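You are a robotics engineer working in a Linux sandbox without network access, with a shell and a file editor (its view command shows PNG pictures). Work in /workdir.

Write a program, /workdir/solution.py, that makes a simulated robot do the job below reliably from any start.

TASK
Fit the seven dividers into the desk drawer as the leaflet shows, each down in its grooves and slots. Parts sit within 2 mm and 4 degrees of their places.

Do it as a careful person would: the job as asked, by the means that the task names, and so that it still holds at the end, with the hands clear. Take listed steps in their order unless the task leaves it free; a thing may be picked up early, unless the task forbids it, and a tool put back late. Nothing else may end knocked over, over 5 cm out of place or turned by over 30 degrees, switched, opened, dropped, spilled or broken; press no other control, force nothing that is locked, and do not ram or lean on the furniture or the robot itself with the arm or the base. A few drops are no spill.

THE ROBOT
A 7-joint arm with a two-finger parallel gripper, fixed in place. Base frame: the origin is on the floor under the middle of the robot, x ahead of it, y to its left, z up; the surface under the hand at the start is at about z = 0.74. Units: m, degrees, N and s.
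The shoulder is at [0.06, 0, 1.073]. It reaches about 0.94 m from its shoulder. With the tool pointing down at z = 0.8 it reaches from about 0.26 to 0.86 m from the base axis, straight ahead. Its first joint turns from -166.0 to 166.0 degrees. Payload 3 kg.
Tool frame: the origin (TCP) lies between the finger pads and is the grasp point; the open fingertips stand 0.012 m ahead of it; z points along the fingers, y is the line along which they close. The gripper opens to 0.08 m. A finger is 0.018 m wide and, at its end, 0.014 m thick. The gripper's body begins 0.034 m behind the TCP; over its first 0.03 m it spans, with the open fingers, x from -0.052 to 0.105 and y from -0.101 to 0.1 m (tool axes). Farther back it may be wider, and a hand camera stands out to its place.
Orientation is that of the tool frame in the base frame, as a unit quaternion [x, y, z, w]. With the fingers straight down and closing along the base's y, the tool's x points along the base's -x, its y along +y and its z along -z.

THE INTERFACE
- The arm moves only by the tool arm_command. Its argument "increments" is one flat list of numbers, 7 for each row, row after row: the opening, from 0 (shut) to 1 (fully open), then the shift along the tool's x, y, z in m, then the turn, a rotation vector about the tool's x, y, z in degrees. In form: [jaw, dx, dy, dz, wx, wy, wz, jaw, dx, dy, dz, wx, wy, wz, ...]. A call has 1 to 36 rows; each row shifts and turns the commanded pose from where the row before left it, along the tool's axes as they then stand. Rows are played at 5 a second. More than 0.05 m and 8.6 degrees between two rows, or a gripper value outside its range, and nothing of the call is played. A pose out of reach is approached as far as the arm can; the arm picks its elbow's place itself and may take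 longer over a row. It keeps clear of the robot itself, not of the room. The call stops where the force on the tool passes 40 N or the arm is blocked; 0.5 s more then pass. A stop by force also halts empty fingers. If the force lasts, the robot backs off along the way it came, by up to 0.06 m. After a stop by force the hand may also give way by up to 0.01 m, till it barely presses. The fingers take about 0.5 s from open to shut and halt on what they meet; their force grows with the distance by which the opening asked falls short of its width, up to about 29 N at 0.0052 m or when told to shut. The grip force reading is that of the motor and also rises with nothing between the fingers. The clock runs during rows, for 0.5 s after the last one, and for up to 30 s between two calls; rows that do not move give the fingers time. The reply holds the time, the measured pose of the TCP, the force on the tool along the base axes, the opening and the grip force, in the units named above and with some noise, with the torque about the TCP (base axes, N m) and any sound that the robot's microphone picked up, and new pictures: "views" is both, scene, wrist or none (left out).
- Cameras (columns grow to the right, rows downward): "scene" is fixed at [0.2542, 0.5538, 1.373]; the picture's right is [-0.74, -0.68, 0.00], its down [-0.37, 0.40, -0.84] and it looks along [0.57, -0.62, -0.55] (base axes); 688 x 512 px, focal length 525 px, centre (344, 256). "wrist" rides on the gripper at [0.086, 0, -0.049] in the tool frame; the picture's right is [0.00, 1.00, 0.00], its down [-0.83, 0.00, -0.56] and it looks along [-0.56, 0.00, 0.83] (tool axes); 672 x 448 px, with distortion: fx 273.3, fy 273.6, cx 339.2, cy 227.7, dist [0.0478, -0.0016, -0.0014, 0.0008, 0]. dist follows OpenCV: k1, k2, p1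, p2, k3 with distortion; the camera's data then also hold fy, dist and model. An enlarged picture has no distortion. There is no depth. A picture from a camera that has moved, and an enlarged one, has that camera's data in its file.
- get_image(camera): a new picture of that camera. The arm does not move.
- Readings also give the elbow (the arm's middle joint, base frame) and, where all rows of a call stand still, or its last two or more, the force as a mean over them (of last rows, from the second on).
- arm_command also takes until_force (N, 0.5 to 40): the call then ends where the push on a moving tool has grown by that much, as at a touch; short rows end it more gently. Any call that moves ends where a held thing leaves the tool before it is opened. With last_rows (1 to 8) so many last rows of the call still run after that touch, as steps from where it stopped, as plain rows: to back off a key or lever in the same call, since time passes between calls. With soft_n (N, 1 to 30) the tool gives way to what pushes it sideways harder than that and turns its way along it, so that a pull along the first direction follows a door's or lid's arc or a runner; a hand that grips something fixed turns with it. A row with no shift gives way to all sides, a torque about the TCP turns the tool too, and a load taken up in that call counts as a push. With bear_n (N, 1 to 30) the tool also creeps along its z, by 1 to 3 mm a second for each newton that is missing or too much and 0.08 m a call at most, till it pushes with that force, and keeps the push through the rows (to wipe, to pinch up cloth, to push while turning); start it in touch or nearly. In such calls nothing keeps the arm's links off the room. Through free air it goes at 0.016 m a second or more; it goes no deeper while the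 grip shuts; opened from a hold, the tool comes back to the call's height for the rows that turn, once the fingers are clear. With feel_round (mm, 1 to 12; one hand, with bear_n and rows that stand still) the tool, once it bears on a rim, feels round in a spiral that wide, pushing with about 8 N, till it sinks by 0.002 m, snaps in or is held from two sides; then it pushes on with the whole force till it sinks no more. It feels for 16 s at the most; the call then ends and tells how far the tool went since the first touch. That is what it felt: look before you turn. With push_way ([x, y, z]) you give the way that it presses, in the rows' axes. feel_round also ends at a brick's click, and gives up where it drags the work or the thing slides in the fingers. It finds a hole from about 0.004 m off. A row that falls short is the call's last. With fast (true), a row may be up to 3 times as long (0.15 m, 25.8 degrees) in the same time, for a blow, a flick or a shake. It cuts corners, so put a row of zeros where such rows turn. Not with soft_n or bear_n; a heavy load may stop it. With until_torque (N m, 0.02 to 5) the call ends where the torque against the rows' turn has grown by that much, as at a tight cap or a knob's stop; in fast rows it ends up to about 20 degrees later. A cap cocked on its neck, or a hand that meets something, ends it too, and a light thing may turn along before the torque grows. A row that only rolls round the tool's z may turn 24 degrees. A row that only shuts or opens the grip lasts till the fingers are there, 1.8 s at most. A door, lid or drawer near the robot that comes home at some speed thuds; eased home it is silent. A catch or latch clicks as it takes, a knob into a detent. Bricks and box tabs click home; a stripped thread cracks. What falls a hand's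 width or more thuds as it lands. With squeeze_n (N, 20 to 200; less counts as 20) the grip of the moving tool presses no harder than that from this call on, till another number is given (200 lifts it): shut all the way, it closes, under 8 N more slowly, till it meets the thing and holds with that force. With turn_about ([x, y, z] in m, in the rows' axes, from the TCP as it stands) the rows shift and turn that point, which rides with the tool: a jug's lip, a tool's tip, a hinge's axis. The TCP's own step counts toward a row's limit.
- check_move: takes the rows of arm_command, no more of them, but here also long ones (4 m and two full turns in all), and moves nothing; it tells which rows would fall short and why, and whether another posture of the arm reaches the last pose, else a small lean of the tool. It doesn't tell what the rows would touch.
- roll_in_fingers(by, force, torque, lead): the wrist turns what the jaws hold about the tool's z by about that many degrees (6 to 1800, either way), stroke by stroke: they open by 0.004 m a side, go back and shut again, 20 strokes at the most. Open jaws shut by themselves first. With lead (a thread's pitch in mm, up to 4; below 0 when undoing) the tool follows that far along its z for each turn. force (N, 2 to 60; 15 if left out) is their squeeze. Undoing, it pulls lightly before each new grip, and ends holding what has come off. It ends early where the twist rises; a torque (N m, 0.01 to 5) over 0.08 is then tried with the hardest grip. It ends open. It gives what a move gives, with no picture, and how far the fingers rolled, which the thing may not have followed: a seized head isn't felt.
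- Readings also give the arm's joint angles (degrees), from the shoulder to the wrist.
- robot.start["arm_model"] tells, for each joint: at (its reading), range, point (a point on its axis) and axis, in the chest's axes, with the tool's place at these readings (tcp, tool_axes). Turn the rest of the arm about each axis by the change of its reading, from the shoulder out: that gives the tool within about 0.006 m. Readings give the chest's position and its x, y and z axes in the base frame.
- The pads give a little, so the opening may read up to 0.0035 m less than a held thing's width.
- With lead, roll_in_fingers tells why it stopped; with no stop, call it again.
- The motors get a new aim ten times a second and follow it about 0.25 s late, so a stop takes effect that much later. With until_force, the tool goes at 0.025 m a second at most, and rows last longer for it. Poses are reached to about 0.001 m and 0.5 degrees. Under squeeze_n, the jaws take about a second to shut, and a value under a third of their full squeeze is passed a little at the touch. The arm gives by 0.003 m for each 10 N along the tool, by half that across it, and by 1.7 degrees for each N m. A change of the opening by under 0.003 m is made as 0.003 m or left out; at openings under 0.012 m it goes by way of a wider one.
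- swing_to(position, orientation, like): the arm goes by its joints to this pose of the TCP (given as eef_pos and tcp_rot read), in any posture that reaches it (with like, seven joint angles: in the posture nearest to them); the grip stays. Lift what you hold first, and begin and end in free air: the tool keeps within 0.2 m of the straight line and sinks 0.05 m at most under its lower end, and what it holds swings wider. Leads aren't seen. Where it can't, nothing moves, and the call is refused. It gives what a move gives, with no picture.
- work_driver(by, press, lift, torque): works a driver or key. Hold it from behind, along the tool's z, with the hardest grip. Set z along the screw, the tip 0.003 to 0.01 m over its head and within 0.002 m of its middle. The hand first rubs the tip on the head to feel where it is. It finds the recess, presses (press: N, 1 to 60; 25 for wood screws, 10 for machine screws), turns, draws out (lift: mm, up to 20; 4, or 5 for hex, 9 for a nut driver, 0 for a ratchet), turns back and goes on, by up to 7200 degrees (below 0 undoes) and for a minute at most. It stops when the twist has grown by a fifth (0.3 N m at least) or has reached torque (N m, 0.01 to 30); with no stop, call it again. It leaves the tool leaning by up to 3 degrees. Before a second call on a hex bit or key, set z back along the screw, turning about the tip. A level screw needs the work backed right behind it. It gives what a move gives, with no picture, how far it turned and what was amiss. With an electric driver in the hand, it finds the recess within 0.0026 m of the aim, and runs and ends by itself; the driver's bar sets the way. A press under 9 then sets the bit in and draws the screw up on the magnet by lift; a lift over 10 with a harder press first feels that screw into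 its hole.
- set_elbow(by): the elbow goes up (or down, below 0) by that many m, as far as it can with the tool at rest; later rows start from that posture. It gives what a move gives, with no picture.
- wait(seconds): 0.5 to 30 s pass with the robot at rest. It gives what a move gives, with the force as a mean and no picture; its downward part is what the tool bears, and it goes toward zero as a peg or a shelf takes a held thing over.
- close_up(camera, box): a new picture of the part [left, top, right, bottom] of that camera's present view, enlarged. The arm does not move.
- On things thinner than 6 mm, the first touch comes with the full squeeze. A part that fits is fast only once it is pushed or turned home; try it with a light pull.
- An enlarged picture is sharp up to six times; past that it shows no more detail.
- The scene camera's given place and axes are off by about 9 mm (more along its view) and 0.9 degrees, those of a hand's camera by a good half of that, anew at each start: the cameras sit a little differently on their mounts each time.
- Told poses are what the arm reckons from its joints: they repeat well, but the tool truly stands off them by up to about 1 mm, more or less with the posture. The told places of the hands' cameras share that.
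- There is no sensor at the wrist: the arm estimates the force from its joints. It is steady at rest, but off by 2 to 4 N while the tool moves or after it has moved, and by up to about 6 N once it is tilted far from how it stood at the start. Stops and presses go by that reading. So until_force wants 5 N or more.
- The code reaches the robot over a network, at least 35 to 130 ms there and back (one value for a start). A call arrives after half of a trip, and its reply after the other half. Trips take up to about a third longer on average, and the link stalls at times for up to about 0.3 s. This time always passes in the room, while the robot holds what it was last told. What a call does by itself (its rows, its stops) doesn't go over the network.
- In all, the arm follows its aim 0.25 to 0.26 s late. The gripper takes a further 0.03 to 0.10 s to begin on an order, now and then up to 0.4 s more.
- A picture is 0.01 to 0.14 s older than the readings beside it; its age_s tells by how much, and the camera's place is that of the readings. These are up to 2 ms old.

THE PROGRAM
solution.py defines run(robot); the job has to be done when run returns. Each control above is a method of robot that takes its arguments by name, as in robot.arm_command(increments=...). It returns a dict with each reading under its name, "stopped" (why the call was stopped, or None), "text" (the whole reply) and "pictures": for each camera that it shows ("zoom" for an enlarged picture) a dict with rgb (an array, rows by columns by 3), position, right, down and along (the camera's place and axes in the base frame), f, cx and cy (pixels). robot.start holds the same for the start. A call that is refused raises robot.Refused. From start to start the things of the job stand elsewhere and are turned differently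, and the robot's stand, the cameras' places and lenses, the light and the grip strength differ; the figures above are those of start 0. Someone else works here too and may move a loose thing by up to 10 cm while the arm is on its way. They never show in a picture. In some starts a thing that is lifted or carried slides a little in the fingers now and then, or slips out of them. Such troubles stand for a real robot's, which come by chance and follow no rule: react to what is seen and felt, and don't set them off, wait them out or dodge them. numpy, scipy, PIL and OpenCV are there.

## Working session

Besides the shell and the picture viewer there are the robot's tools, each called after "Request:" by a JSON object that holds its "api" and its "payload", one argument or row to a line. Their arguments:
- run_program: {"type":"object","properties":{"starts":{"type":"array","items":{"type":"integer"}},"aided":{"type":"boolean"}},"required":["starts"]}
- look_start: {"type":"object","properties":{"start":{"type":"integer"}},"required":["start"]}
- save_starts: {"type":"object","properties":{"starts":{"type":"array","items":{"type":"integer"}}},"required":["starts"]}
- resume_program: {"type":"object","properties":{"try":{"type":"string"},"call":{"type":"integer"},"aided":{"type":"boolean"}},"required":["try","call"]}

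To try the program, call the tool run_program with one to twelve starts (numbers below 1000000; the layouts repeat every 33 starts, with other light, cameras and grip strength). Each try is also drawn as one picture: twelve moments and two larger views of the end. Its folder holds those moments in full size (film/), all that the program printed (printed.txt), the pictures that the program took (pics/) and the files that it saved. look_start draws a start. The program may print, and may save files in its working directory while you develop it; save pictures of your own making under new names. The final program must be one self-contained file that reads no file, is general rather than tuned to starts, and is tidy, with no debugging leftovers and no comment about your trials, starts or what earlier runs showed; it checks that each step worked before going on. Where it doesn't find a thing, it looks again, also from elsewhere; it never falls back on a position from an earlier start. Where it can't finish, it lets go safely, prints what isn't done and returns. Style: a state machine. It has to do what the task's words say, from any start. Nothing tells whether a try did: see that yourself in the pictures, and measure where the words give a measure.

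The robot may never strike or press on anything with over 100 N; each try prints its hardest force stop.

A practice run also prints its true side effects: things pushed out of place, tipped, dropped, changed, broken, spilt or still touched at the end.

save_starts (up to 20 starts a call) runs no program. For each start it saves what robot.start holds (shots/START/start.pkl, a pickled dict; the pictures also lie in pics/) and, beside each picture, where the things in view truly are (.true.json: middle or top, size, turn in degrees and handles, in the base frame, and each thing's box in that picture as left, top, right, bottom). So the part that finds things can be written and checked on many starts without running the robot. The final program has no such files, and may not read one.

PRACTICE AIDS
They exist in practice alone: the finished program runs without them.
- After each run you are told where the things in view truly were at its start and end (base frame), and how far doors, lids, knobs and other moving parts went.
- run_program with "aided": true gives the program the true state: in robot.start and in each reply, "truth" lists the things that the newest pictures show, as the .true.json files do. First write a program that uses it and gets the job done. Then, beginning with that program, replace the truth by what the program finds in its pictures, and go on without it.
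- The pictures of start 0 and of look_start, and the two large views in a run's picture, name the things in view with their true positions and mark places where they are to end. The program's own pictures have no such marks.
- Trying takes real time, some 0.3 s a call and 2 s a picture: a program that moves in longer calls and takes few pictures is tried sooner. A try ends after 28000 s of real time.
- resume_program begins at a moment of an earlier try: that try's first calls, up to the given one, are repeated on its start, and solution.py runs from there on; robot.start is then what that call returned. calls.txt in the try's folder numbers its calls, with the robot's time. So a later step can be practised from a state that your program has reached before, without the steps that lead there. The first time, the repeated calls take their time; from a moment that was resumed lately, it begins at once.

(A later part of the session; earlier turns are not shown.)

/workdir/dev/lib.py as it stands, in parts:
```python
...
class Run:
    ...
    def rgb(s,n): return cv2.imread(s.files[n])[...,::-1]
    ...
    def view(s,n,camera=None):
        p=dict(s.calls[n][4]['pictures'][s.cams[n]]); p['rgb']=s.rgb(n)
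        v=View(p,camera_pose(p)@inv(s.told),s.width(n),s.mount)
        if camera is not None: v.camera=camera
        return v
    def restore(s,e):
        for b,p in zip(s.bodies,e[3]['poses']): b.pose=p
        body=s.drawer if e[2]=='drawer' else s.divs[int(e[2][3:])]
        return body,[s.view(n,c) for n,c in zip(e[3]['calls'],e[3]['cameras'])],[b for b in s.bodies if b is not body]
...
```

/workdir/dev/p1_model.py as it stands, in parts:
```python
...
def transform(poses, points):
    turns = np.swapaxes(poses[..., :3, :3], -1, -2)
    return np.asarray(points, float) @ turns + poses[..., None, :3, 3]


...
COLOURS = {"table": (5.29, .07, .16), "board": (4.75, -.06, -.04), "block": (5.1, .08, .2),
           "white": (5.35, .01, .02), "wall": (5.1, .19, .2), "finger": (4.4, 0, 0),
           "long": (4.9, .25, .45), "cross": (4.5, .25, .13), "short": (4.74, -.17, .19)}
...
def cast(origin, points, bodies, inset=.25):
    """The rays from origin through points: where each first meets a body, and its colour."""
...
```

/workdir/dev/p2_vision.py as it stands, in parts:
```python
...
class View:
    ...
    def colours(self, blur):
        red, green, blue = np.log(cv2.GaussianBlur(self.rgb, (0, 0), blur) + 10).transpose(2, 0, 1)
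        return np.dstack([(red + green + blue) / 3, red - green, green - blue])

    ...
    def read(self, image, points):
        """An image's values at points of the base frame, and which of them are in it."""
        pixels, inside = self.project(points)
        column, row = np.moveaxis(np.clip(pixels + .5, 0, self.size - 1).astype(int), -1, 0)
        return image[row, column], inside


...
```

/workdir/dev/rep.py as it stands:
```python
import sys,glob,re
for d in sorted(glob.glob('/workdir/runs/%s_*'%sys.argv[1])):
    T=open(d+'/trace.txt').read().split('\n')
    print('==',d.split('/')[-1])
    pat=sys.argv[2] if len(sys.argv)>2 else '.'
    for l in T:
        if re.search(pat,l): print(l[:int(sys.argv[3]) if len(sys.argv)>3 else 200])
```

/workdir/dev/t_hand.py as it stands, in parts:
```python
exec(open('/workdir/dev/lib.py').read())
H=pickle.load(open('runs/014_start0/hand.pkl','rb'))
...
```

```bash
cd /workdir; cat > dev/t_sheet.py <<'EOF'
exec(open('/workdir/dev/lib.py').read())
ims=[]
for d in sorted(glob.glob('runs/015_*')):
    R=Run(d.split('/')[-1])
    for e in R.log:
        if e[0]=='fallen':
            im=cv2.resize(R.rgb(e[3][2]),(448,299),interpolation=cv2.INTER_AREA)
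            cv2.putText(im,'%s k%d'%(d.split('_')[-1],e[1]),(5,15),0,.55,(255,0,0),2); ims.append(im)
ims+= [ims[0]*0]*(-len(ims)%4)
cv2.imwrite('pics/sheet.png',np.vstack([np.hstack(ims[i:i+4]) for i in range(0,len(ims),4)])[...,::-1])
EOF
python3 dev/t_sheet.py; python3 dev/rep.py 015 '!|Not' 130 | grep -v induced | head -40
```

```text
== 015_start11
   ! 64 t: 108.5 | contact_force: [-0.7, 1.7, -1.3] | width: 0.0799 | out of reach, approached as far as the arm can: row 9 (row 9
== 015_start12
   ! 124 t: 192.7 | contact_force: [-0.6, -1.7, 1.8] | width: 0.08 | out of reach, approached as far as the arm can: row 10 (row 1
== 015_start13
   ! 96 t: 143.8 | contact_force: [-1.1, 0.2, 0.1] | width: 0.0802 | out of reach, approached as far as the arm can: row 5 (row 5:
   ! 112 t: 170.7 | contact_force: [-1.2, -0.5, -0.6] | width: 0.0794 | out of reach, approached as far as the arm can: row 1 (row
== 015_start14
== 015_start15
   ! 68 t: 111.5 | contact_force: [1.0, -0.8, 0.9] | width: 0.0 | stopped in row 6: the held thing left the tool; the commanded po
== 015_start16
== 015_start17
   ! 24 t: 41.3 | contact_force: [2.1, -1.1, -1.1] | width: 0.08 | out of reach, approached as far as the arm can: row 8 (row 8: t
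   ! 40 t: 67.3 | contact_force: [0.1, -1.0, -1.2] | width: 0.08 | out of reach, approached as far as the arm can: row 5 (row 5: t
   ! 51 t: 85.3 | contact_force: [0.3, -1.1, -0.9] | width: 0.0 | stopped in row 6: the held thing left the tool; the commanded po
== 015_start18
== 015_start4
   ! 100 t: 151.4 | contact_force: [0.3, -1.1, -0.4] | width: 0.0796 | out of reach, approached as far as the arm can: row 8 (row 
== 015_start6
   ! 20 t: 33.8 | contact_force: [1.4, 0.7, -0.3] | width: 0.0 | stopped in row 19: the held thing left the tool; the commanded po
```

View /workdir/pics/sheet.png

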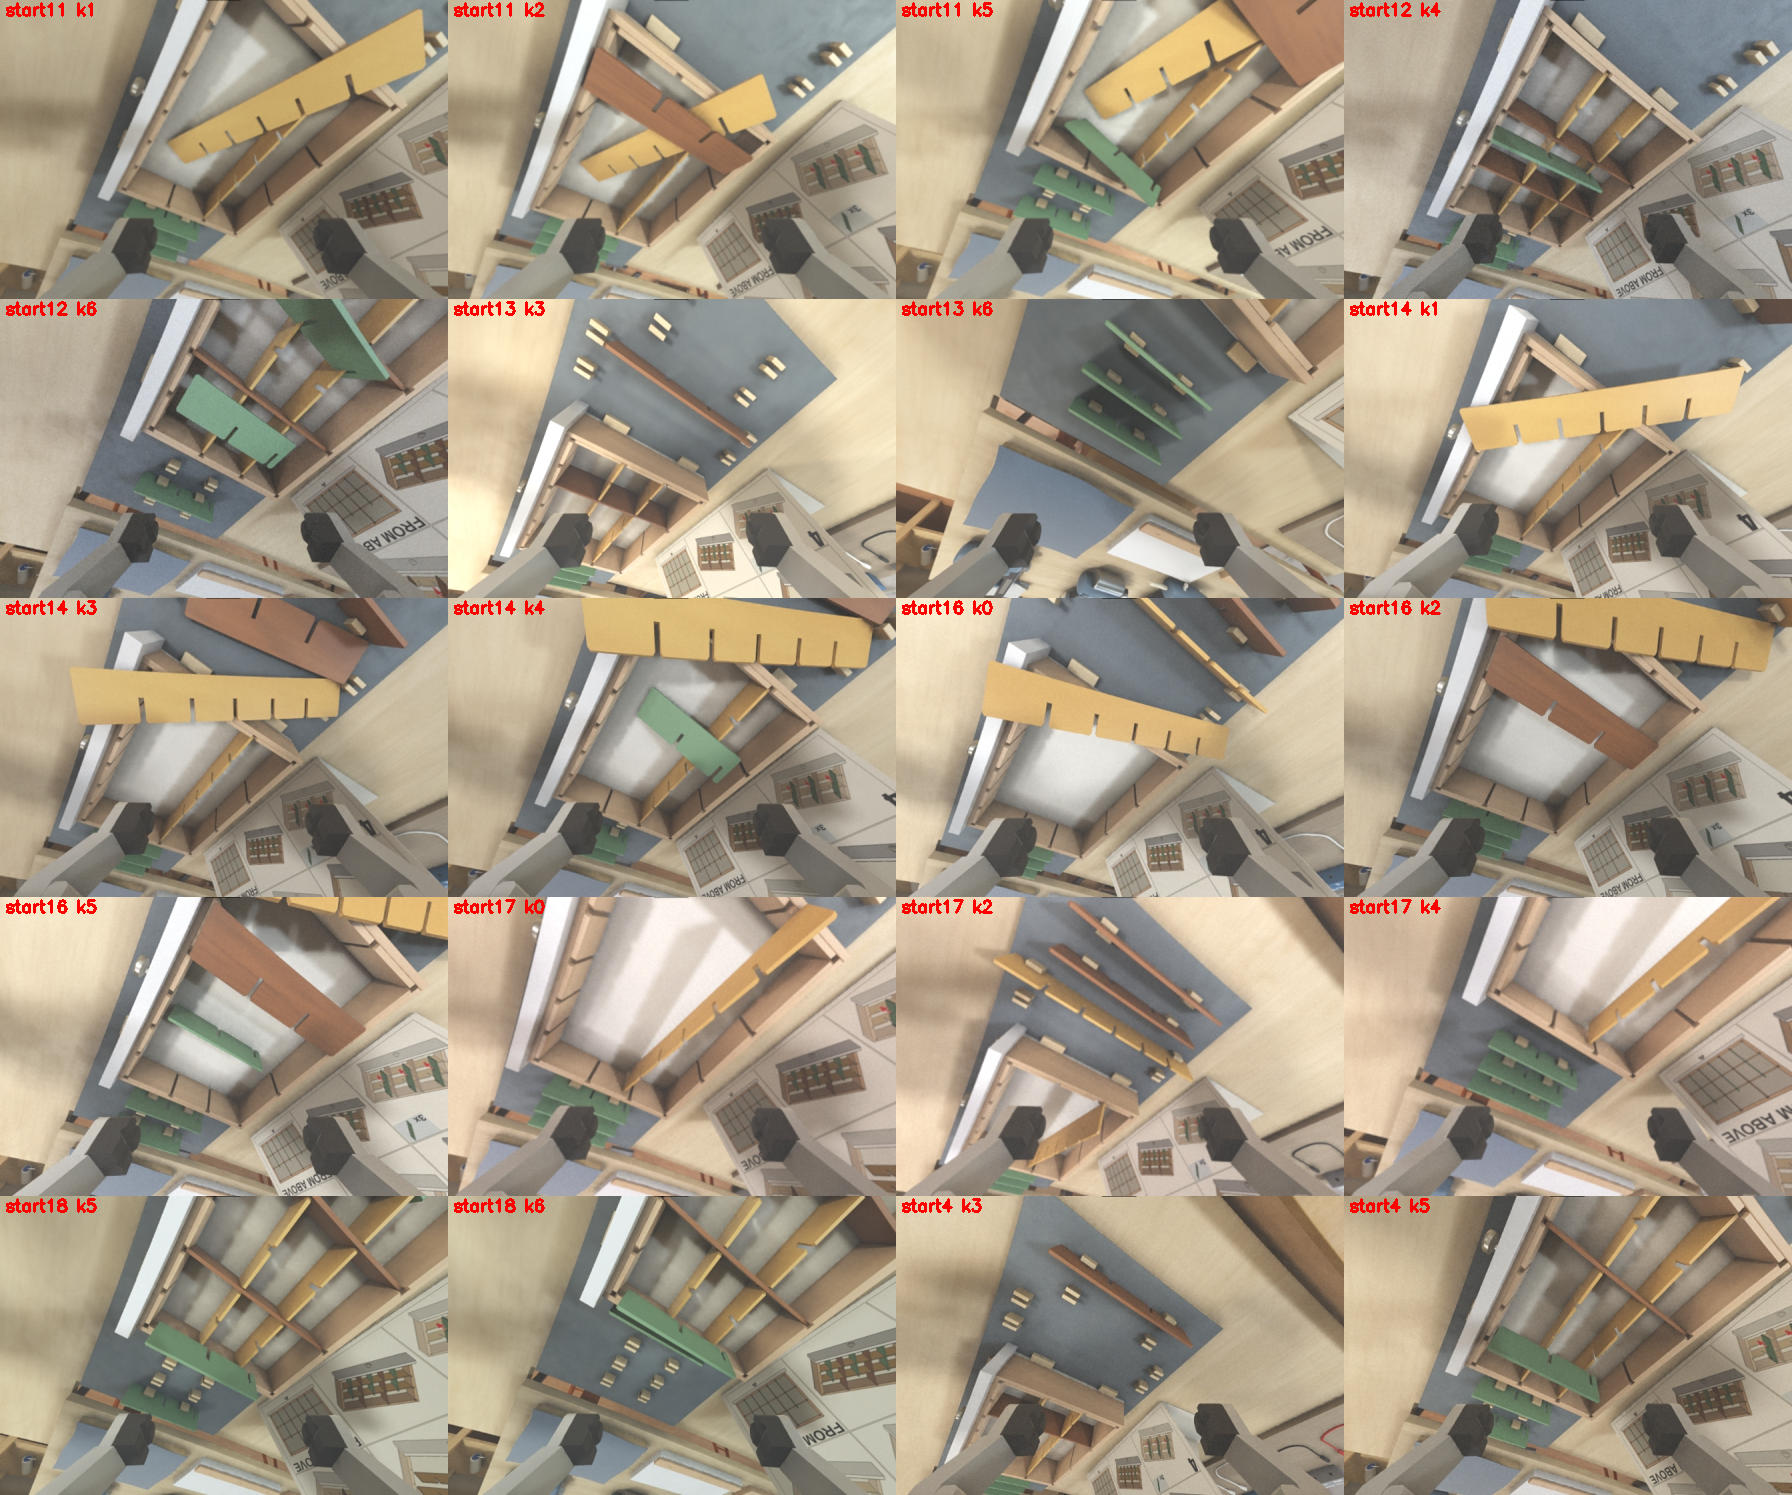

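```bash
cd /workdir; python3 - <<'EOF'
exec(open('/workdir/dev/lib.py').read())
names=list(COLOURS); C=np.array(list(COLOURS.values()))
import matplotlib
EOF
cat > dev/t_col.py <<'EOF'
exec(open('/workdir/dev/lib.py').read())
names=list(COLOURS); C=np.array(list(COLOURS.values()))
def labels(v,bodies,step=3):
    px=np.array(list(product(range(1,448,step),range(1,672,step))),float)[:,::-1]
    K=np.array([[v.focal[0],0,v.centre[0]],[0,v.focal[1],v.centre[1]],[0,0,1]])
    u=cv2.undistortPoints(px[:,None].copy(),K,v.distortion)[:,0]
    P=transform(v.camera,np.c_[u,np.ones(len(u))])
    d,c=cast(v.camera[:3,3],P,bodies+v.fingers,0)
    lab=np.where(np.isinf(d),0,((c[:,None]-C)**2).sum(2).argmin(1)).reshape(-1,len(range(1,672,step)))
    ok=cv2.erode(lab.astype(np.uint8),np.ones((3,3)))==cv2.dilate(lab.astype(np.uint8),np.ones((3,3)))
    return lab,ok,v.colours(1)[1::step,1::step]
tiles=[]
cols={0:(200,200,120),1:(90,90,160),2:(160,160,160),3:(0,0,0),4:(230,130,230),6:(255,170,0),7:(200,0,0),8:(0,160,0)}
for d in sorted(glob.glob('runs/015_*'))[:8]:
    R=Run(d.split('/')[-1]); im=np.full((400,400,3),255,np.uint8)
    e=R.fits[5]; R.restore(e)
    fall=[e for e in R.log if e[0]=='fallen']
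    if not fall: continue
    for e in R.fits[:6]:
        _,(v,),_=R.restore(e); F=e[3]['fit'][0]
        R.board.pose=R.drawer.pose=F
        for x in R.divs: x.pose=F@x.holder
        lab,ok,c=labels(v,R.bodies)
        for k,col in cols.items():
            q=c[(lab==k)&ok][::3 if k<6 else 1]
            xy=np.clip((np.c_[q[:,1]+.5,1.0-q[:,2]]*300).astype(int),0,399); im[xy[:,1],xy[:,0]]=col
    im2=np.full((400,400,3),255,np.uint8)
    for n in fall[-1][3]:
        q=R.view(n).colours(1).reshape(-1,3)[::7]; xy=np.clip((np.c_[q[:,1]+.5,1.0-q[:,2]]*300).astype(int),0,399); im2[xy[:,1],xy[:,0]]=R.rgb(n).reshape(-1,3)[::7]
    for i in (im,im2): i[300]=0; i[:,150]=0
    tiles.append(np.vstack([im,im2]))
cv2.imwrite('pics/o.png',np.hstack(tiles[:4])[...,::-1])
EOF
python3 dev/t_col.py
```

```text
Traceback (most recent call last):
  File "<stdin>", line 3, in <module>
ModuleNotFoundError: No module named 'matplotlib'
```

View /workdir/pics/o.png

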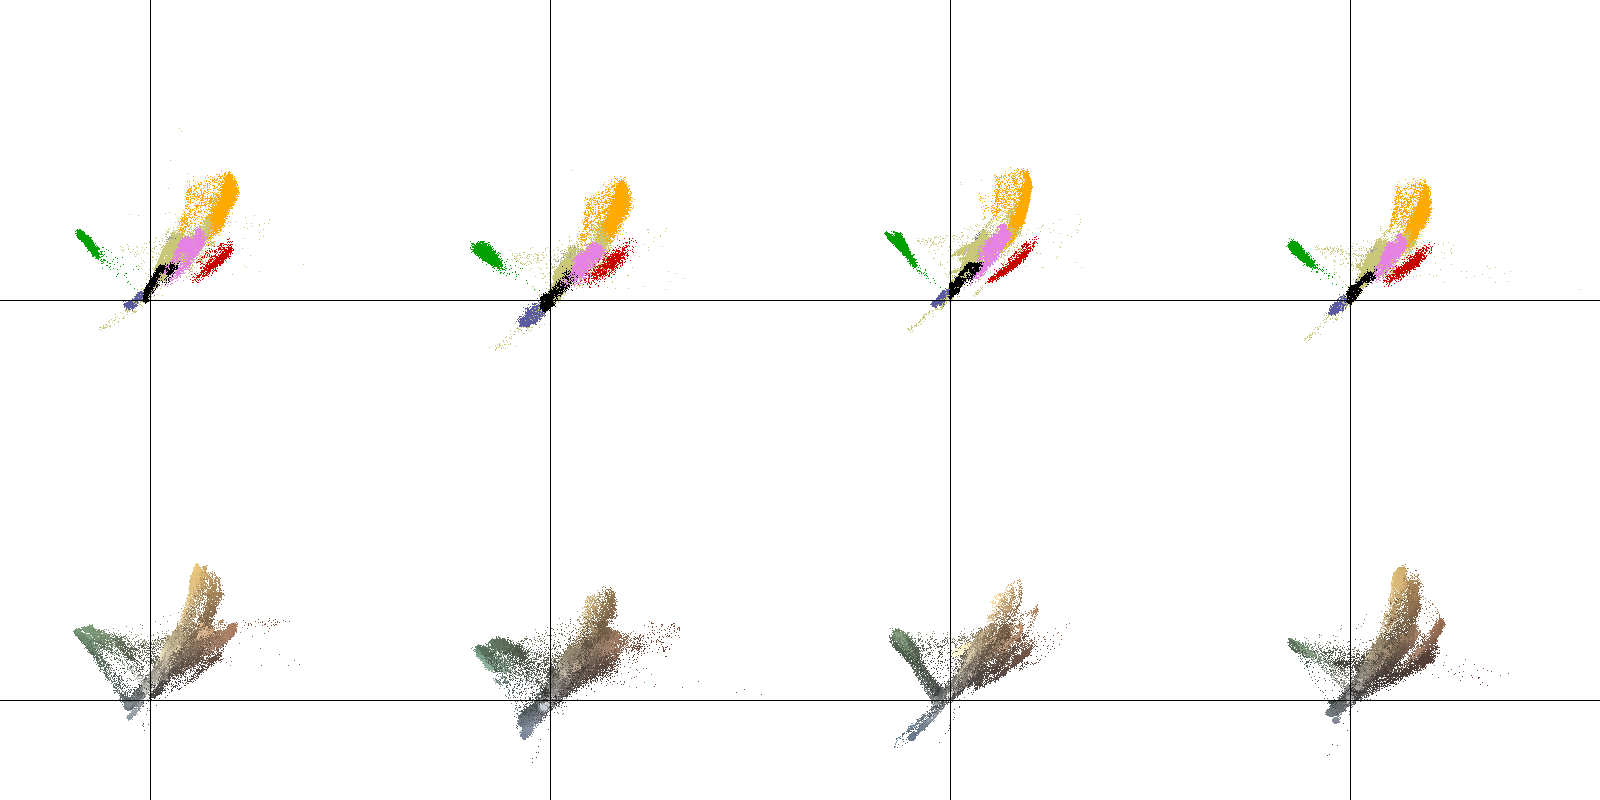

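```bash
cd /workdir; ls; ls dev; cat dev/build.sh; cat dev/p1_model.py
```

```text
__pycache__
dev
pics
runs
shots
solution.py
start0
build.sh
explore_head.py
geo.pkl
geo.py
lib.py
mount3.pkl
p1_model.py
p2_vision.py
p3_arm.py
p4_job.py
rep.py
t_coarse.py
t_col.py
t_fit.py
t_fit2.py
t_hand.py
t_sheet.py
tail.py
tri.py
x_deep.py
x_drop.py
x_hand.py
#!/bin/bash
# usage: build.sh final | build.sh VERBOSE [extra.py]
cd /workdir/dev
cat p[1-9]_*.py > ../solution.py
if [ "$1" != final ]; then
  echo "" >> ../solution.py
  echo "VERBOSE = $1" >> ../solution.py
  echo "STATES = $(python3 - <<'PY'
import re
s=open('/workdir/solution.py').read()
s=s[s.index('- states'):]
print(sorted(set(re.findall(r'return self\.(\w+)\s*$',s,re.M))|set(re.findall(r'return self\.(\w+) if',s))|set(re.findall(r'else self\.(\w+)\s*$',s,re.M))|{'survey'}))
PY
)" >> ../solution.py
  cat tail.py >> ../solution.py
  [ -n "$2" ] && cat $2 >> ../solution.py
fi
python3 -m py_compile ../solution.py && wc -l ../solution.py
"""Fit the seven dividers into the desk drawer, as the leaflet shows.

The leaflet's order: the two long dividers (slots up) into the side grooves, the two cross
dividers (slots down) from front to back, then the three short ones from the front wall over
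both long ones.

The kit is found by its colours and then measured by fitting the edges of a model of it to
the hand camera's pictures. The held divider and the drawer are measured in the same picture,
so that errors of the arm and of the camera's mount drop out of the alignment.

Lengths are in mm and angles in degrees; poses are 4 x 4 matrices.
"""
from collections import Counter, namedtuple
from itertools import product

import cv2
import numpy as np
from numpy.linalg import inv, norm
from scipy.optimize import least_squares
from scipy.spatial.transform import Rotation

RANDOM = np.random.default_rng(0)


# ---------------------------------------------------------------------------------- poses

def pose(at=(0, 0, 0), yaw=0, pitch=0, roll=0):
    matrix = np.eye(4)
    matrix[:3, :3] = Rotation.from_euler("ZYX", [yaw, pitch, roll], degrees=True).as_matrix()
    matrix[:3, 3] = at
    return matrix


def motion(steps):
    """Poses from 6-vectors: a shift and a rotation vector."""
    steps = np.asarray(steps, float)
    flat = steps.reshape(-1, 6)
    poses = np.tile(np.eye(4), (len(flat), 1, 1))
    poses[:, :3, :3] = Rotation.from_rotvec(flat[:, 3:], degrees=True).as_matrix()
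    poses[:, :3, 3] = flat[:, :3]
    return poses.reshape(steps.shape[:-1] + (4, 4))


def step_between(start, end):
    """The 6-vector that leads from one pose to another, in the axes of the first."""
    change = inv(start) @ end
    return np.r_[change[:3, 3], Rotation.from_matrix(change[:3, :3]).as_rotvec(degrees=True)]


def transform(poses, points):
    turns = np.swapaxes(poses[..., :3, :3], -1, -2)
    return np.asarray(points, float) @ turns + poses[..., None, :3, 3]


def raised(frame, height):
    return pose((0, 0, height)) @ frame


def heading(frame):
    return np.degrees(np.arctan2(frame[1, 0], frame[0, 0]))


def levelled(frame):
    return pose(frame[:3, 3], heading(frame))


# ---------------------------------------------------------------------- the model of the kit
# Drawer frame: the middle of its inside, on the board; x to the back, y to the left, z up.
# Divider frame: its middle; x along it, y through it, z up.

BOARD_TOP = 755
WALL_TOP, PANEL_TOP, FLOOR_TOP, HOLDER_TOP = 62, 74, 6, 18
HALF_HEIGHT, HALF_THICK, HALF_SLOT = 25, 2, 2.5
LONG_GROOVES, CROSS_GROOVES, SHORT_GROOVES = (35, -35), (50, -50), (100, 0, -100)

Kind = namedtuple("Kind", "name half slots slots_up holder_blocks grips")
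LONG = Kind("long", 153.5, (-100, -50, 0, 50, 100), True, 124, (0, -12, -25))
CROSS = Kind("cross", 108.5, (-35, 35), False, 70, (-54, -60, -66, -72, -78))
SHORT = Kind("short", 77.75, (-4.25, 65.75), False, 40, (-23, -29, -35, -41, -47))

SEAT = FLOOR_TOP + HALF_HEIGHT
PLACES = ([(LONG, pose((x, 0, SEAT), 90)) for x in LONG_GROOVES]
          + [(CROSS, pose((0, y, SEAT))) for y in CROSS_GROOVES]
          + [(SHORT, pose((-30.75, y, SEAT))) for y in SHORT_GROOVES])
HOLDERS = [(kind, pose((-10, y, HALF_HEIGHT)))
           for kind, ys in ((LONG, (225, 270)), (CROSS, (315, 360)), (SHORT, (-235, -285, -335)))
           for y in ys]

# Log brightness, log(red / green), log(green / blue).
COLOURS = {"table": (5.29, .07, .16), "board": (4.75, -.06, -.04), "block": (5.1, .08, .2),
           "white": (5.35, .01, .02), "wall": (5.1, .19, .2), "finger": (4.4, 0, 0),
           "long": (4.9, .25, .45), "cross": (4.5, .25, .13), "short": (4.74, -.17, .19)}


class Body:
    """A rigid thing: boxes that hide and obstruct, and edges that can be measured."""

    def __init__(self, boxes, edges=(), spacing=3):
        self.pose = np.eye(4)
        self.boxes = np.sort(np.array([box[1:] for box in boxes], float), axis=2)
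        self.colours = np.array([COLOURS[box[0]] for box in boxes])
        self.bounds = np.c_[self.boxes[..., 0].min(0), self.boxes[..., 1].max(0)][None]
        points, directions, numbers = [], [], []
        for number, (start, end) in enumerate(np.array(edges, float)):
            length = norm(end - start)
            count = max(3, int(length / spacing))
            points += list(start + np.outer((np.arange(count) + 1) / (count + 1), end - start))
            directions += [(end - start) / length] * count
            numbers += [number] * count
        self.points, self.directions = np.array(points), np.array(directions)
        self.edge_numbers = np.array(numbers)


def make_board():
    boxes = [("board", (-170, 150), (-400, 400), (-15, 0))]
    for (kind, holder), end, side in product(HOLDERS, (-1, 1), (-1, 1)):
        x, y = holder[0, 3] + end * kind.holder_blocks, holder[1, 3]
        boxes.append(("block", (x - 10, x + 10), (y + 3 * side, y + 9 * side), (0, HOLDER_TOP)))
    for side, x in product((-1, 1), (-70, 66)):
        boxes.append(("block", (x - 20, x + 20), (163 * side, 178 * side), (0, 10)))
    return Body(boxes)


def make_drawer():
    boxes = [("white", (-105, 105), (-150, 150), (0, FLOOR_TOP)),
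             ("white", (-133, -117), (-174, 174), (0, PANEL_TOP)),
             ("block", (-152, -133), (-12, 12), (25, 50))]
    edges = [((116.8, -150, WALL_TOP), (116.8, 150, WALL_TOP))]
    edges += [((x, -172, PANEL_TOP), (x, 172, PANEL_TOP)) for x in (-132.8, -117)]
    for side in (-1, 1):
        boxes += [("wall", (-117, 117), (150 * side, 162 * side), (0, WALL_TOP)),
                  ("wall", (105 * side, 117 * side), (-162, 162), (0, WALL_TOP))]
        edges += [((-105, 161.8 * side, WALL_TOP), (113, 161.8 * side, WALL_TOP)),
                  ((-132, 173.7 * side, PANEL_TOP), (-118, 173.7 * side, PANEL_TOP)),
                  ((-117, 173.7 * side, 4), (-117, 173.7 * side, PANEL_TOP - 2))]
    walls = [(pose((0, 150, 0)), 105, LONG_GROOVES), (pose((0, -150, 0)), 105, LONG_GROOVES),
             (pose((105, 0, 0), 90), 150, CROSS_GROOVES),
             (pose((-105, 0, 0), 90), 150, CROSS_GROOVES + SHORT_GROOVES)]
    for wall, half, grooves in walls:
        cuts = [-half, *sorted(grooves), half]
        for (a, b), z in product(zip(cuts, cuts[1:]), (FLOOR_TOP, WALL_TOP)):
            edges.append(transform(wall, [(a + 5, 0, z), (b - 5, 0, z)]))
        for groove, side in product(grooves, (-HALF_SLOT, HALF_SLOT)):
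            edges.append(transform(wall, [(groove + side, 0, FLOOR_TOP + 2),
                                          (groove + side, 0, WALL_TOP - 4)]))
    return Body(boxes, edges)


class Divider(Body):
    def __init__(self, kind, holder):
        self.kind, self.holder, self.place = kind, holder, None
        up = 1 if kind.slots_up else -1
        half, top, thick = kind.half, HALF_HEIGHT * up, (-HALF_THICK, HALF_THICK)
        at_slotted, at_plain = (2, 3) if kind.slots_up else (3, 2)
        outline = [(2 - half, -top), (-half, at_plain * up - top),
                   (-half, top - at_slotted * up), (2 - half, top)]
        for slot in kind.slots:
            left, right = slot - HALF_SLOT, slot + HALF_SLOT
            outline += [(left - 2, top), (left, top - 3 * up), (left, 0),
                        (right, 0), (right, top - 3 * up), (right + 2, top)]
        outline += [(-x, z) for x, z in outline[3::-1]]
        edges = [((x, thick[0], z), (x, thick[1], z)) for x, z in outline]
        for (a, b), y in product(zip(outline, outline[1:] + outline[:1]), thick):
            if norm(np.subtract(a, b)) > 4:
                edges.append(((a[0], y, a[1]), (b[0], y, b[1])))
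        boxes = [(kind.name, (2 - half, half - 2), thick, (-top, 0)),
                 (kind.name, (-half, half), thick, (3 * up - top, 0))]
        cuts = [-half - HALF_SLOT, *kind.slots, half + HALF_SLOT]
        for a, b in zip(cuts, cuts[1:]):
            a, b = a + HALF_SLOT, b - HALF_SLOT
            boxes += [(kind.name, (a + 2, b - 2), thick, (-up, top)),
                      (kind.name, (a, b), thick, (-up, top - 3 * up))]
        super().__init__(boxes, edges, spacing=2)


def make_fingers(opening):
    boxes = []
    for side in (-1, 1):
        inner = opening / 2 + .2
        boxes += [("finger", (-11, 11), (inner * side, (inner + 19) * side), (-9, 14)),
                  ("finger", (-13, 14), ((inner + 7) * side, (inner + 27) * side), (-22, -4)),
                  ("finger", (-13, 16), ((inner + 12) * side, (inner + 33) * side), (-60, -18))]
    return Body(boxes)


def first_hits(origin, rays, boxes, inset):
    """For each ray and box, the multiple of the ray at which it enters the box."""
    rays = np.where(np.abs(rays) < 1e-9, 1e-9, rays)[:, None]
    low = (boxes[..., 0] + inset - origin) / rays
    high = (boxes[..., 1] - inset - origin) / rays
    enter, leave = np.minimum(low, high).max(2), np.maximum(low, high).min(2)
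    return np.where((enter < leave) & (leave > 0), enter, np.inf)


def cast(origin, points, bodies, inset=.25):
    """The rays from origin through points: where each first meets a body, and its colour."""
    nearest, colours = np.full(len(points), np.inf), np.zeros((len(points), 3))
    for body in bodies:
        start = transform(inv(body.pose), [origin])[0]
        rays = transform(inv(body.pose), points) - start
        near = np.flatnonzero(first_hits(start, rays, body.bounds, inset)[:, 0] < nearest)
        hits = first_hits(start, rays[near], body.boxes, inset)
        closer = hits.min(1) < nearest[near]
        nearest[near[closer]] = hits.min(1)[closer]
        colours[near[closer]] = body.colours[hits.argmin(1)[closer]]
    return nearest, colours
```

```bash
cd /workdir; cat dev/p2_vision.py dev/p3_arm.py
```

```text
# ---------------------------------------------------------------------------------- seeing

def camera_pose(picture):
    axes = np.c_[picture["right"], picture["down"], picture["along"]]
    frame = pose(1000 * np.asarray(picture["position"]))
    frame[:3, :3] = Rotation.from_matrix(axes).as_matrix()
    return frame


class View:
    """A picture with its camera; from the hand camera, also the tool and the fingers."""

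    def __init__(self, picture, tool=None, opening=80, mount=None):
        self.camera = camera_pose(picture) if mount is None else tool @ mount
        self.focal = np.array([picture["f"], picture.get("fy", picture["f"])])
        self.centre = np.array([picture["cx"], picture["cy"]])
        self.distortion = np.array(picture.get("dist", np.zeros(5)))
        self.rgb = np.asarray(picture["rgb"], np.float32)
        self.size = np.array(self.rgb.shape[1::-1])
        self.tone = cv2.GaussianBlur((self.rgb / 255) ** .7, (0, 0), .6)
        self.tool, self.fingers = tool, []
        if tool is not None:
            self.fingers = [make_fingers(opening)]
            self.fingers[0].pose = tool

    def project(self, points, margin=2):
        """The pixels of points in the base frame, and which of them are in the picture."""
        local = (points - self.camera[:3, 3]) @ self.camera[:3, :3]
        depth = np.maximum(local[..., 2], 1)
        x, y = local[..., 0] / depth, local[..., 1] / depth
        k1, k2, p1, p2, _ = self.distortion
        r2 = np.minimum(x * x + y * y, 4)
        gain = 1 + r2 * (k1 + k2 * r2) + 2 * (p1 * y + p2 * x)
        pixels = np.stack([x * gain + p2 * r2, y * gain + p1 * r2], -1) * self.focal + self.centre
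        inside = ((pixels > margin) & (pixels < self.size - 1 - margin)).all(-1)
        return pixels, inside & (local[..., 2] > 15) & (r2 < 4)

    def colours(self, blur):
        red, green, blue = np.log(cv2.GaussianBlur(self.rgb, (0, 0), blur) + 10).transpose(2, 0, 1)
        return np.dstack([(red + green + blue) / 3, red - green, green - blue])

    def free_pixels(self):
        """A mask of the pixels that the fingers leave free."""
        mask = np.ones(self.rgb.shape[:2], np.uint8)
        for fingers in self.fingers:
            for box in fingers.boxes:
                pixels, _ = self.project(transform(fingers.pose, list(product(*box))))
                cv2.fillConvexPoly(mask, cv2.convexHull(pixels.astype(np.int32)), 0)
        return mask.astype(bool)

    def read(self, image, points):
        """An image's values at points of the base frame, and which of them are in it."""
        pixels, inside = self.project(points)
        column, row = np.moveaxis(np.clip(pixels + .5, 0, self.size - 1).astype(int), -1, 0)
        return image[row, column], inside


def climb(score, poses, spread, rounds, brood=24):
    """Improves each pose by random steps in its own axes; returns them, the best first."""
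    index = np.arange(len(poses))
    for scale in np.geomspace(1, .1, rounds):
        steps = RANDOM.normal(size=(len(poses), brood, 6)) * spread * scale
        steps[:, 0] = 0
        trials = poses[:, None] @ motion(steps)
        scores = score(trials.reshape(-1, 4, 4)).reshape(len(poses), brood)
        poses, best = trials[index, scores.argmax(1)], scores.max(1)
    order = np.argsort(-best)
    return poses[order], best[order]


def colour_matcher(views, bodies, frame, eyes, pitch):
    """A score for poses of the kit: how well its colours, as seen from eyes, match the views."""
    weights, parts = np.array([.4, 1.5, 1], np.float32), []
    grid = np.array(list(product(np.arange(-215, 200, pitch), np.arange(-440, 441, pitch), [-15])))
    grid = transform(frame, grid + RANDOM.uniform(-.4, .4, grid.shape) * (pitch, pitch, 0))
    for view, eye in zip(views, eyes):
        reach, expected = cast(eye, grid, bodies, inset=0)
        expected[np.isinf(reach)] = COLOURS["table"]
        points = transform(inv(frame), eye + (grid - eye) * np.minimum(reach, 1)[:, None])
        blur = .25 * pitch * view.focal[0] / norm(view.camera[:3, 3] - frame[:3, 3])
        image = np.dstack([view.colours(max(blur, 1)) * weights, view.free_pixels()])
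        parts.append((view, image, points, expected * weights))

    def score(poses):
        total = weight = 0
        for view, image, points, expected in parts:
            values, inside = view.read(image, transform(poses, points))
            used = (inside * values[..., 3])[..., None]
            count = used.sum(1, keepdims=True) + 1e-6
            a, b = [used * (x - (used * x).sum(1, keepdims=True) / count)
                    for x in (values[..., :3], expected)]
            match = (a * b).sum((1, 2)) / np.sqrt((a * a).sum((1, 2)) * (b * b).sum((1, 2)) + 1e-6)
            share = count[:, 0, 0] / len(points)
            total, weight = total + match * share, weight + share
        return total / (weight + .25)
    return score


def search_kit(views, bodies, frame):
    """The pose of the kit by its colours, anywhere within reach, and the match (up to 1)."""
    above = transform(frame, [(-300, 0, 700)] * len(views))
    score = colour_matcher(views, bodies, frame, above, 48)
    radius, bearing, turn = np.array(list(product(
        np.arange(400, 901, 45), np.radians(np.arange(-130, 131, 4)), np.arange(-72, 73, 12)))).T
    poses = motion(np.c_[radius * np.cos(bearing), radius * np.sin(bearing), BOARD_TOP + 0 * turn,
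                         0 * turn, 0 * turn, np.degrees(bearing) + turn])
    scores = np.concatenate([score(part) for part in np.array_split(poses, 10)])
    poses, _ = climb(score, poses[np.argsort(-scores)[:40]], (25, 25, 0, 0, 0, 6), 6)
    distinct = []
    for candidate in poses:
        if all(norm(step_between(other, candidate) / (60, 60, 1, 1, 1, 12)) > 1
               for other in distinct):
            distinct.append(candidate)
    return max((match_kit(views, bodies, frame, start) for start in distinct[:4]),
               key=lambda result: result[1])


def match_kit(views, bodies, frame, start):
    """Refines a pose of the kit by its colours; the bodies stand as they do at frame."""
    for pitch, spread in ((20, (20, 20, 0, 0, 0, 4)), (12, (6, 6, 0, 0, 0, 1))):
        eyes = transform(frame @ inv(start), [view.camera[:3, 3] for view in views])
        score = colour_matcher(views, bodies, frame, eyes, pitch)
        (start,), (match,) = climb(score, start[None], spread, 10, brood=30)
    return start, match


Fit = namedtuple("Fit", "pose support score slack")
Samples = namedtuple("Samples", "slopes weights peaks strengths")
PROFILE_STEP = .5
# An edge counts if it shows from all round the lens, which leaves out those of grazing faces.
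EYE_RING = [(4, 2.5, 0), (-4, 2.5, 0), (0, -5, 0)]


def sample_edges(body, frame, pivot, view, others, reach, most):
    """For visible edge points of the body, the picture's edges within reach pixels across them."""
    points = transform(frame, body.points)
    pixels, inside = view.project(points, margin=4)
    along = view.project(points + .1 * body.directions @ frame[:3, :3].T)[0] - pixels
    eye = view.camera[:3, 3]
    stretch = norm(along, axis=1) * norm(points - eye, axis=1) / (.1 * view.focal[0])
    chosen = np.flatnonzero(inside & (stretch > .2))
    kept, body.pose = body.pose, frame
    for origin in transform(view.camera, EYE_RING):
        chosen = chosen[cast(origin, points[chosen], [body, *others, *view.fingers])[0] > 1]
    body.pose = kept
    if not len(chosen):
        return None

    # The points of one edge share its bias, so that a long edge counts less than their number.
    numbers, stride = body.edge_numbers[chosen], 1 + len(chosen) // most
    weights = (stride / (.09 + .006 * np.bincount(numbers)[numbers]))[::stride]
    chosen = chosen[::stride]
    pixels, along = pixels[chosen], along[chosen] / norm(along[chosen], axis=1)[:, None]
    across = along[:, ::-1] * (1, -1)
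    nudged = frame @ pivot @ motion(.01 * np.eye(6)) @ inv(pivot)
    slopes = ((view.project(transform(nudged, body.points[chosen]))[0] - pixels) * across).sum(2).T

    offsets = np.arange(-reach - 1, reach + 1.01, PROFILE_STEP)
    profile = 0
    for side in (-1, 0, 1):
        spots = (pixels + side * along)[:, None] + offsets[:, None] * across[:, None]
        profile = profile + cv2.remap(view.tone, spots.astype(np.float32), None, cv2.INTER_CUBIC,
                                      borderMode=cv2.BORDER_REPLICATE) / 3
    gradient = norm(profile[:, 2:] - profile[:, :-2], axis=2)
    before, here, after = gradient[:, :-2], gradient[:, 1:-1], gradient[:, 2:]
    bend = np.minimum(before - 2 * here + after, -1e-9)
    exact = offsets[2:-2] + PROFILE_STEP * .5 * (before - after) / bend
    is_peak = (here > before) & (here >= after) & (here > .012)
    is_peak &= here > .3 * cv2.dilate(here, np.ones((1, 11), np.uint8))
    columns = np.arange(here.shape[1])
    left = np.maximum.accumulate(np.where(is_peak, columns, -999), axis=1)
    right = np.minimum.accumulate(np.where(is_peak, columns, 999)[:, ::-1], axis=1)[:, ::-1]
    closest = np.clip(np.where(columns - left <= right - columns, left, right), 0, columns[-1])
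    strengths = np.where(is_peak, np.minimum(here / .04, 1), 0)
    return Samples(slopes / .01, weights,
                   np.take_along_axis(np.where(is_peak, exact, 999), closest, 1),
                   np.take_along_axis(strengths, closest, 1))


def fit_edges(body, views, others, spread, start=None, pivot=(0, 0, 0), tries=200):
    """Fits the body's edges to the views, within spread (body axes, about pivot) of start.

    The support is the share of the visible edges that the pictures confirm, the score their
    amount, and the slack the uncertainty that is left along each axis.
    """
    start = body.pose if start is None else start
    pivot, spread = pose(pivot), np.maximum(spread, 1e-3)
    prior, total = np.diag(spread ** -2.), np.zeros(6)
    wide = (6, 4, 3, 2, 1.5, 1, .7, .7)
    stages = [(40, 300, tries, 1, wide), (16, 300, tries // 4, .4, wide)] * (tries > 0)
    stages += [(4, 3000, 1, 0, (1, .7, .7)), (3, 3000, 1, 0, (.7, .5, .5))]
    for reach, most, count, scatter, widths in stages:
        frame = start @ pivot @ motion(total) @ inv(pivot)
        found = [sample_edges(body, frame, pivot, view, others, reach, most) for view in views]
        found = [samples for samples in found if samples is not None]
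        if not found:
            return Fit(start, 0, 0, spread)
        slopes, weights, peaks, strengths = map(np.concatenate, zip(*found))
        squares = (slopes[:, :, None] * slopes[:, None]).reshape(-1, 36)
        steps = RANDOM.normal(size=(count, 6)) * spread * scatter
        steps *= RANDOM.uniform(.2, 1.3, (count, 6))
        steps[0] = 0
        rows = np.arange(len(slopes))
        for width in widths:
            shifts = steps @ slopes.T
            columns = (np.clip(shifts + reach, 0, 2 * reach) / PROFILE_STEP + .5).astype(int)
            errors = peaks[rows, columns] - shifts
            pull = weights * strengths[rows, columns]
            scores = (pull * np.exp(-errors ** 2)).sum(1)
            pull = pull / (1 + (errors / width) ** 2) ** 2
            stiffness = (pull @ squares).reshape(-1, 6, 6) + prior
            force = (pull * errors) @ slopes - (steps + total) @ prior
            steps += np.linalg.solve(stiffness, force[..., None])[..., 0]
            steps = np.clip(steps + total, -3 * spread, 3 * spread) - total
        best = np.argmax(scores - 2 * (((steps + total) / spread) ** 2).sum(1))
        total = total + steps[best]
    return Fit(start @ pivot @ motion(total) @ inv(pivot), scores[best] / weights.sum(),
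               scores[best], np.sqrt(np.diag(inv(stiffness[best]))))


def solve_mount(sightings, mount, drawer):
    """The camera's pose on the tool and the drawer's pose, from (tool, drawer in camera) pairs."""
    def residuals(x):
        new_mount, new_drawer = mount @ motion(x[:6]), drawer @ motion(x[6:])
        errors = [step_between(new_drawer, tool @ new_mount @ seen) / (.5, .5, .5, .1, .1, .1)
                  for tool, seen in sightings]
        return np.concatenate(errors + [x[:6] / (4, 4, 4, .5, .5, .5), new_drawer[2, :2] / 1e-3,
                                        [(new_drawer[2, 3] - BOARD_TOP) / 2]])
    x = least_squares(residuals, np.zeros(12), loss="soft_l1", f_scale=2).x
    return mount @ motion(x[:6]), drawer @ motion(x[6:])


# ---------------------------------------------------------------------------------- the arm

TOOL_DOWN = pose(pitch=180)
SHOULDER, REACH = np.array([60, 0]), 785
TOUCH_FORCE, FULL_OPENING = 8, 80


class Arm:
    """Moves the tool to poses of the base frame, and takes pictures."""

    def __init__(self, robot):
        self.robot = robot
        self.note(robot.start)
        self.aim, self.opening = self.tool, FULL_OPENING
        self.told_mount = inv(self.tool) @ camera_pose(robot.start["pictures"]["wrist"])
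        self.mount = self.told_mount

    def note(self, reply):
        self.tool = pose(1000 * np.asarray(reply["eef_pos"]))
        self.tool[:3, :3] = Rotation.from_quat(reply["tcp_rot"]).as_matrix()
        self.width = 1000 * reply["width"]

    def rows_through(self, targets, stride):
        rows, aim = [], self.aim
        for target in targets:
            start, whole = aim, step_between(aim, target)
            count = int(max(norm(whole[:3]) / stride, norm(whole[3:]) / 7)) + 1
            for share in np.arange(1, count + 1) / count:
                step = step_between(aim, start @ motion(whole * share))
                step = np.r_[step[:3].round(1), step[3:].round(2)]
                aim = aim @ motion(step)
                rows.append((step, aim))
        return rows + [(np.zeros(6), aim)] * 2

    def move(self, *targets, stride=35, **options):
        """Goes through the targets in straight lines; tells whether nothing stopped it."""
        rows = self.rows_through(targets, stride)
        for first in range(0, len(rows), 36):
            part = rows[first:first + 36]
            increments = [np.r_[self.opening / FULL_OPENING, step[:3] / 1000, step[3:]] for step, _ in part]
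            reply = self.robot.arm_command(increments=np.ravel(increments).tolist(), **options)
            self.note(reply)
            self.aim = part[-1][1]
            lag = step_between(self.aim, self.tool)
            if reply["stopped"] or norm(lag[:3]) > 4 or norm(lag[3:]) > 2:
                self.aim = self.tool
                return False
        return True

    def touch(self, target, force=TOUCH_FORCE):
        """Goes gently toward the target; tells whether the way was free."""
        return self.move(target, stride=4, until_force=force)

    def set_opening(self, opening):
        self.opening = opening
        self.move(self.aim)

    def holds(self, size):
        return self.opening < size and size - 2 < self.width < size + 2

    def view_of(self, picture):
        tool = camera_pose(picture) @ inv(self.told_mount)
        return View(picture, tool, self.width, self.mount)

    def look(self):
        return self.view_of(self.robot.get_image(camera="wrist")["pictures"]["wrist"])

    def look_from_room(self):
        return View(self.robot.get_image(camera="scene")["pictures"]["scene"])
```

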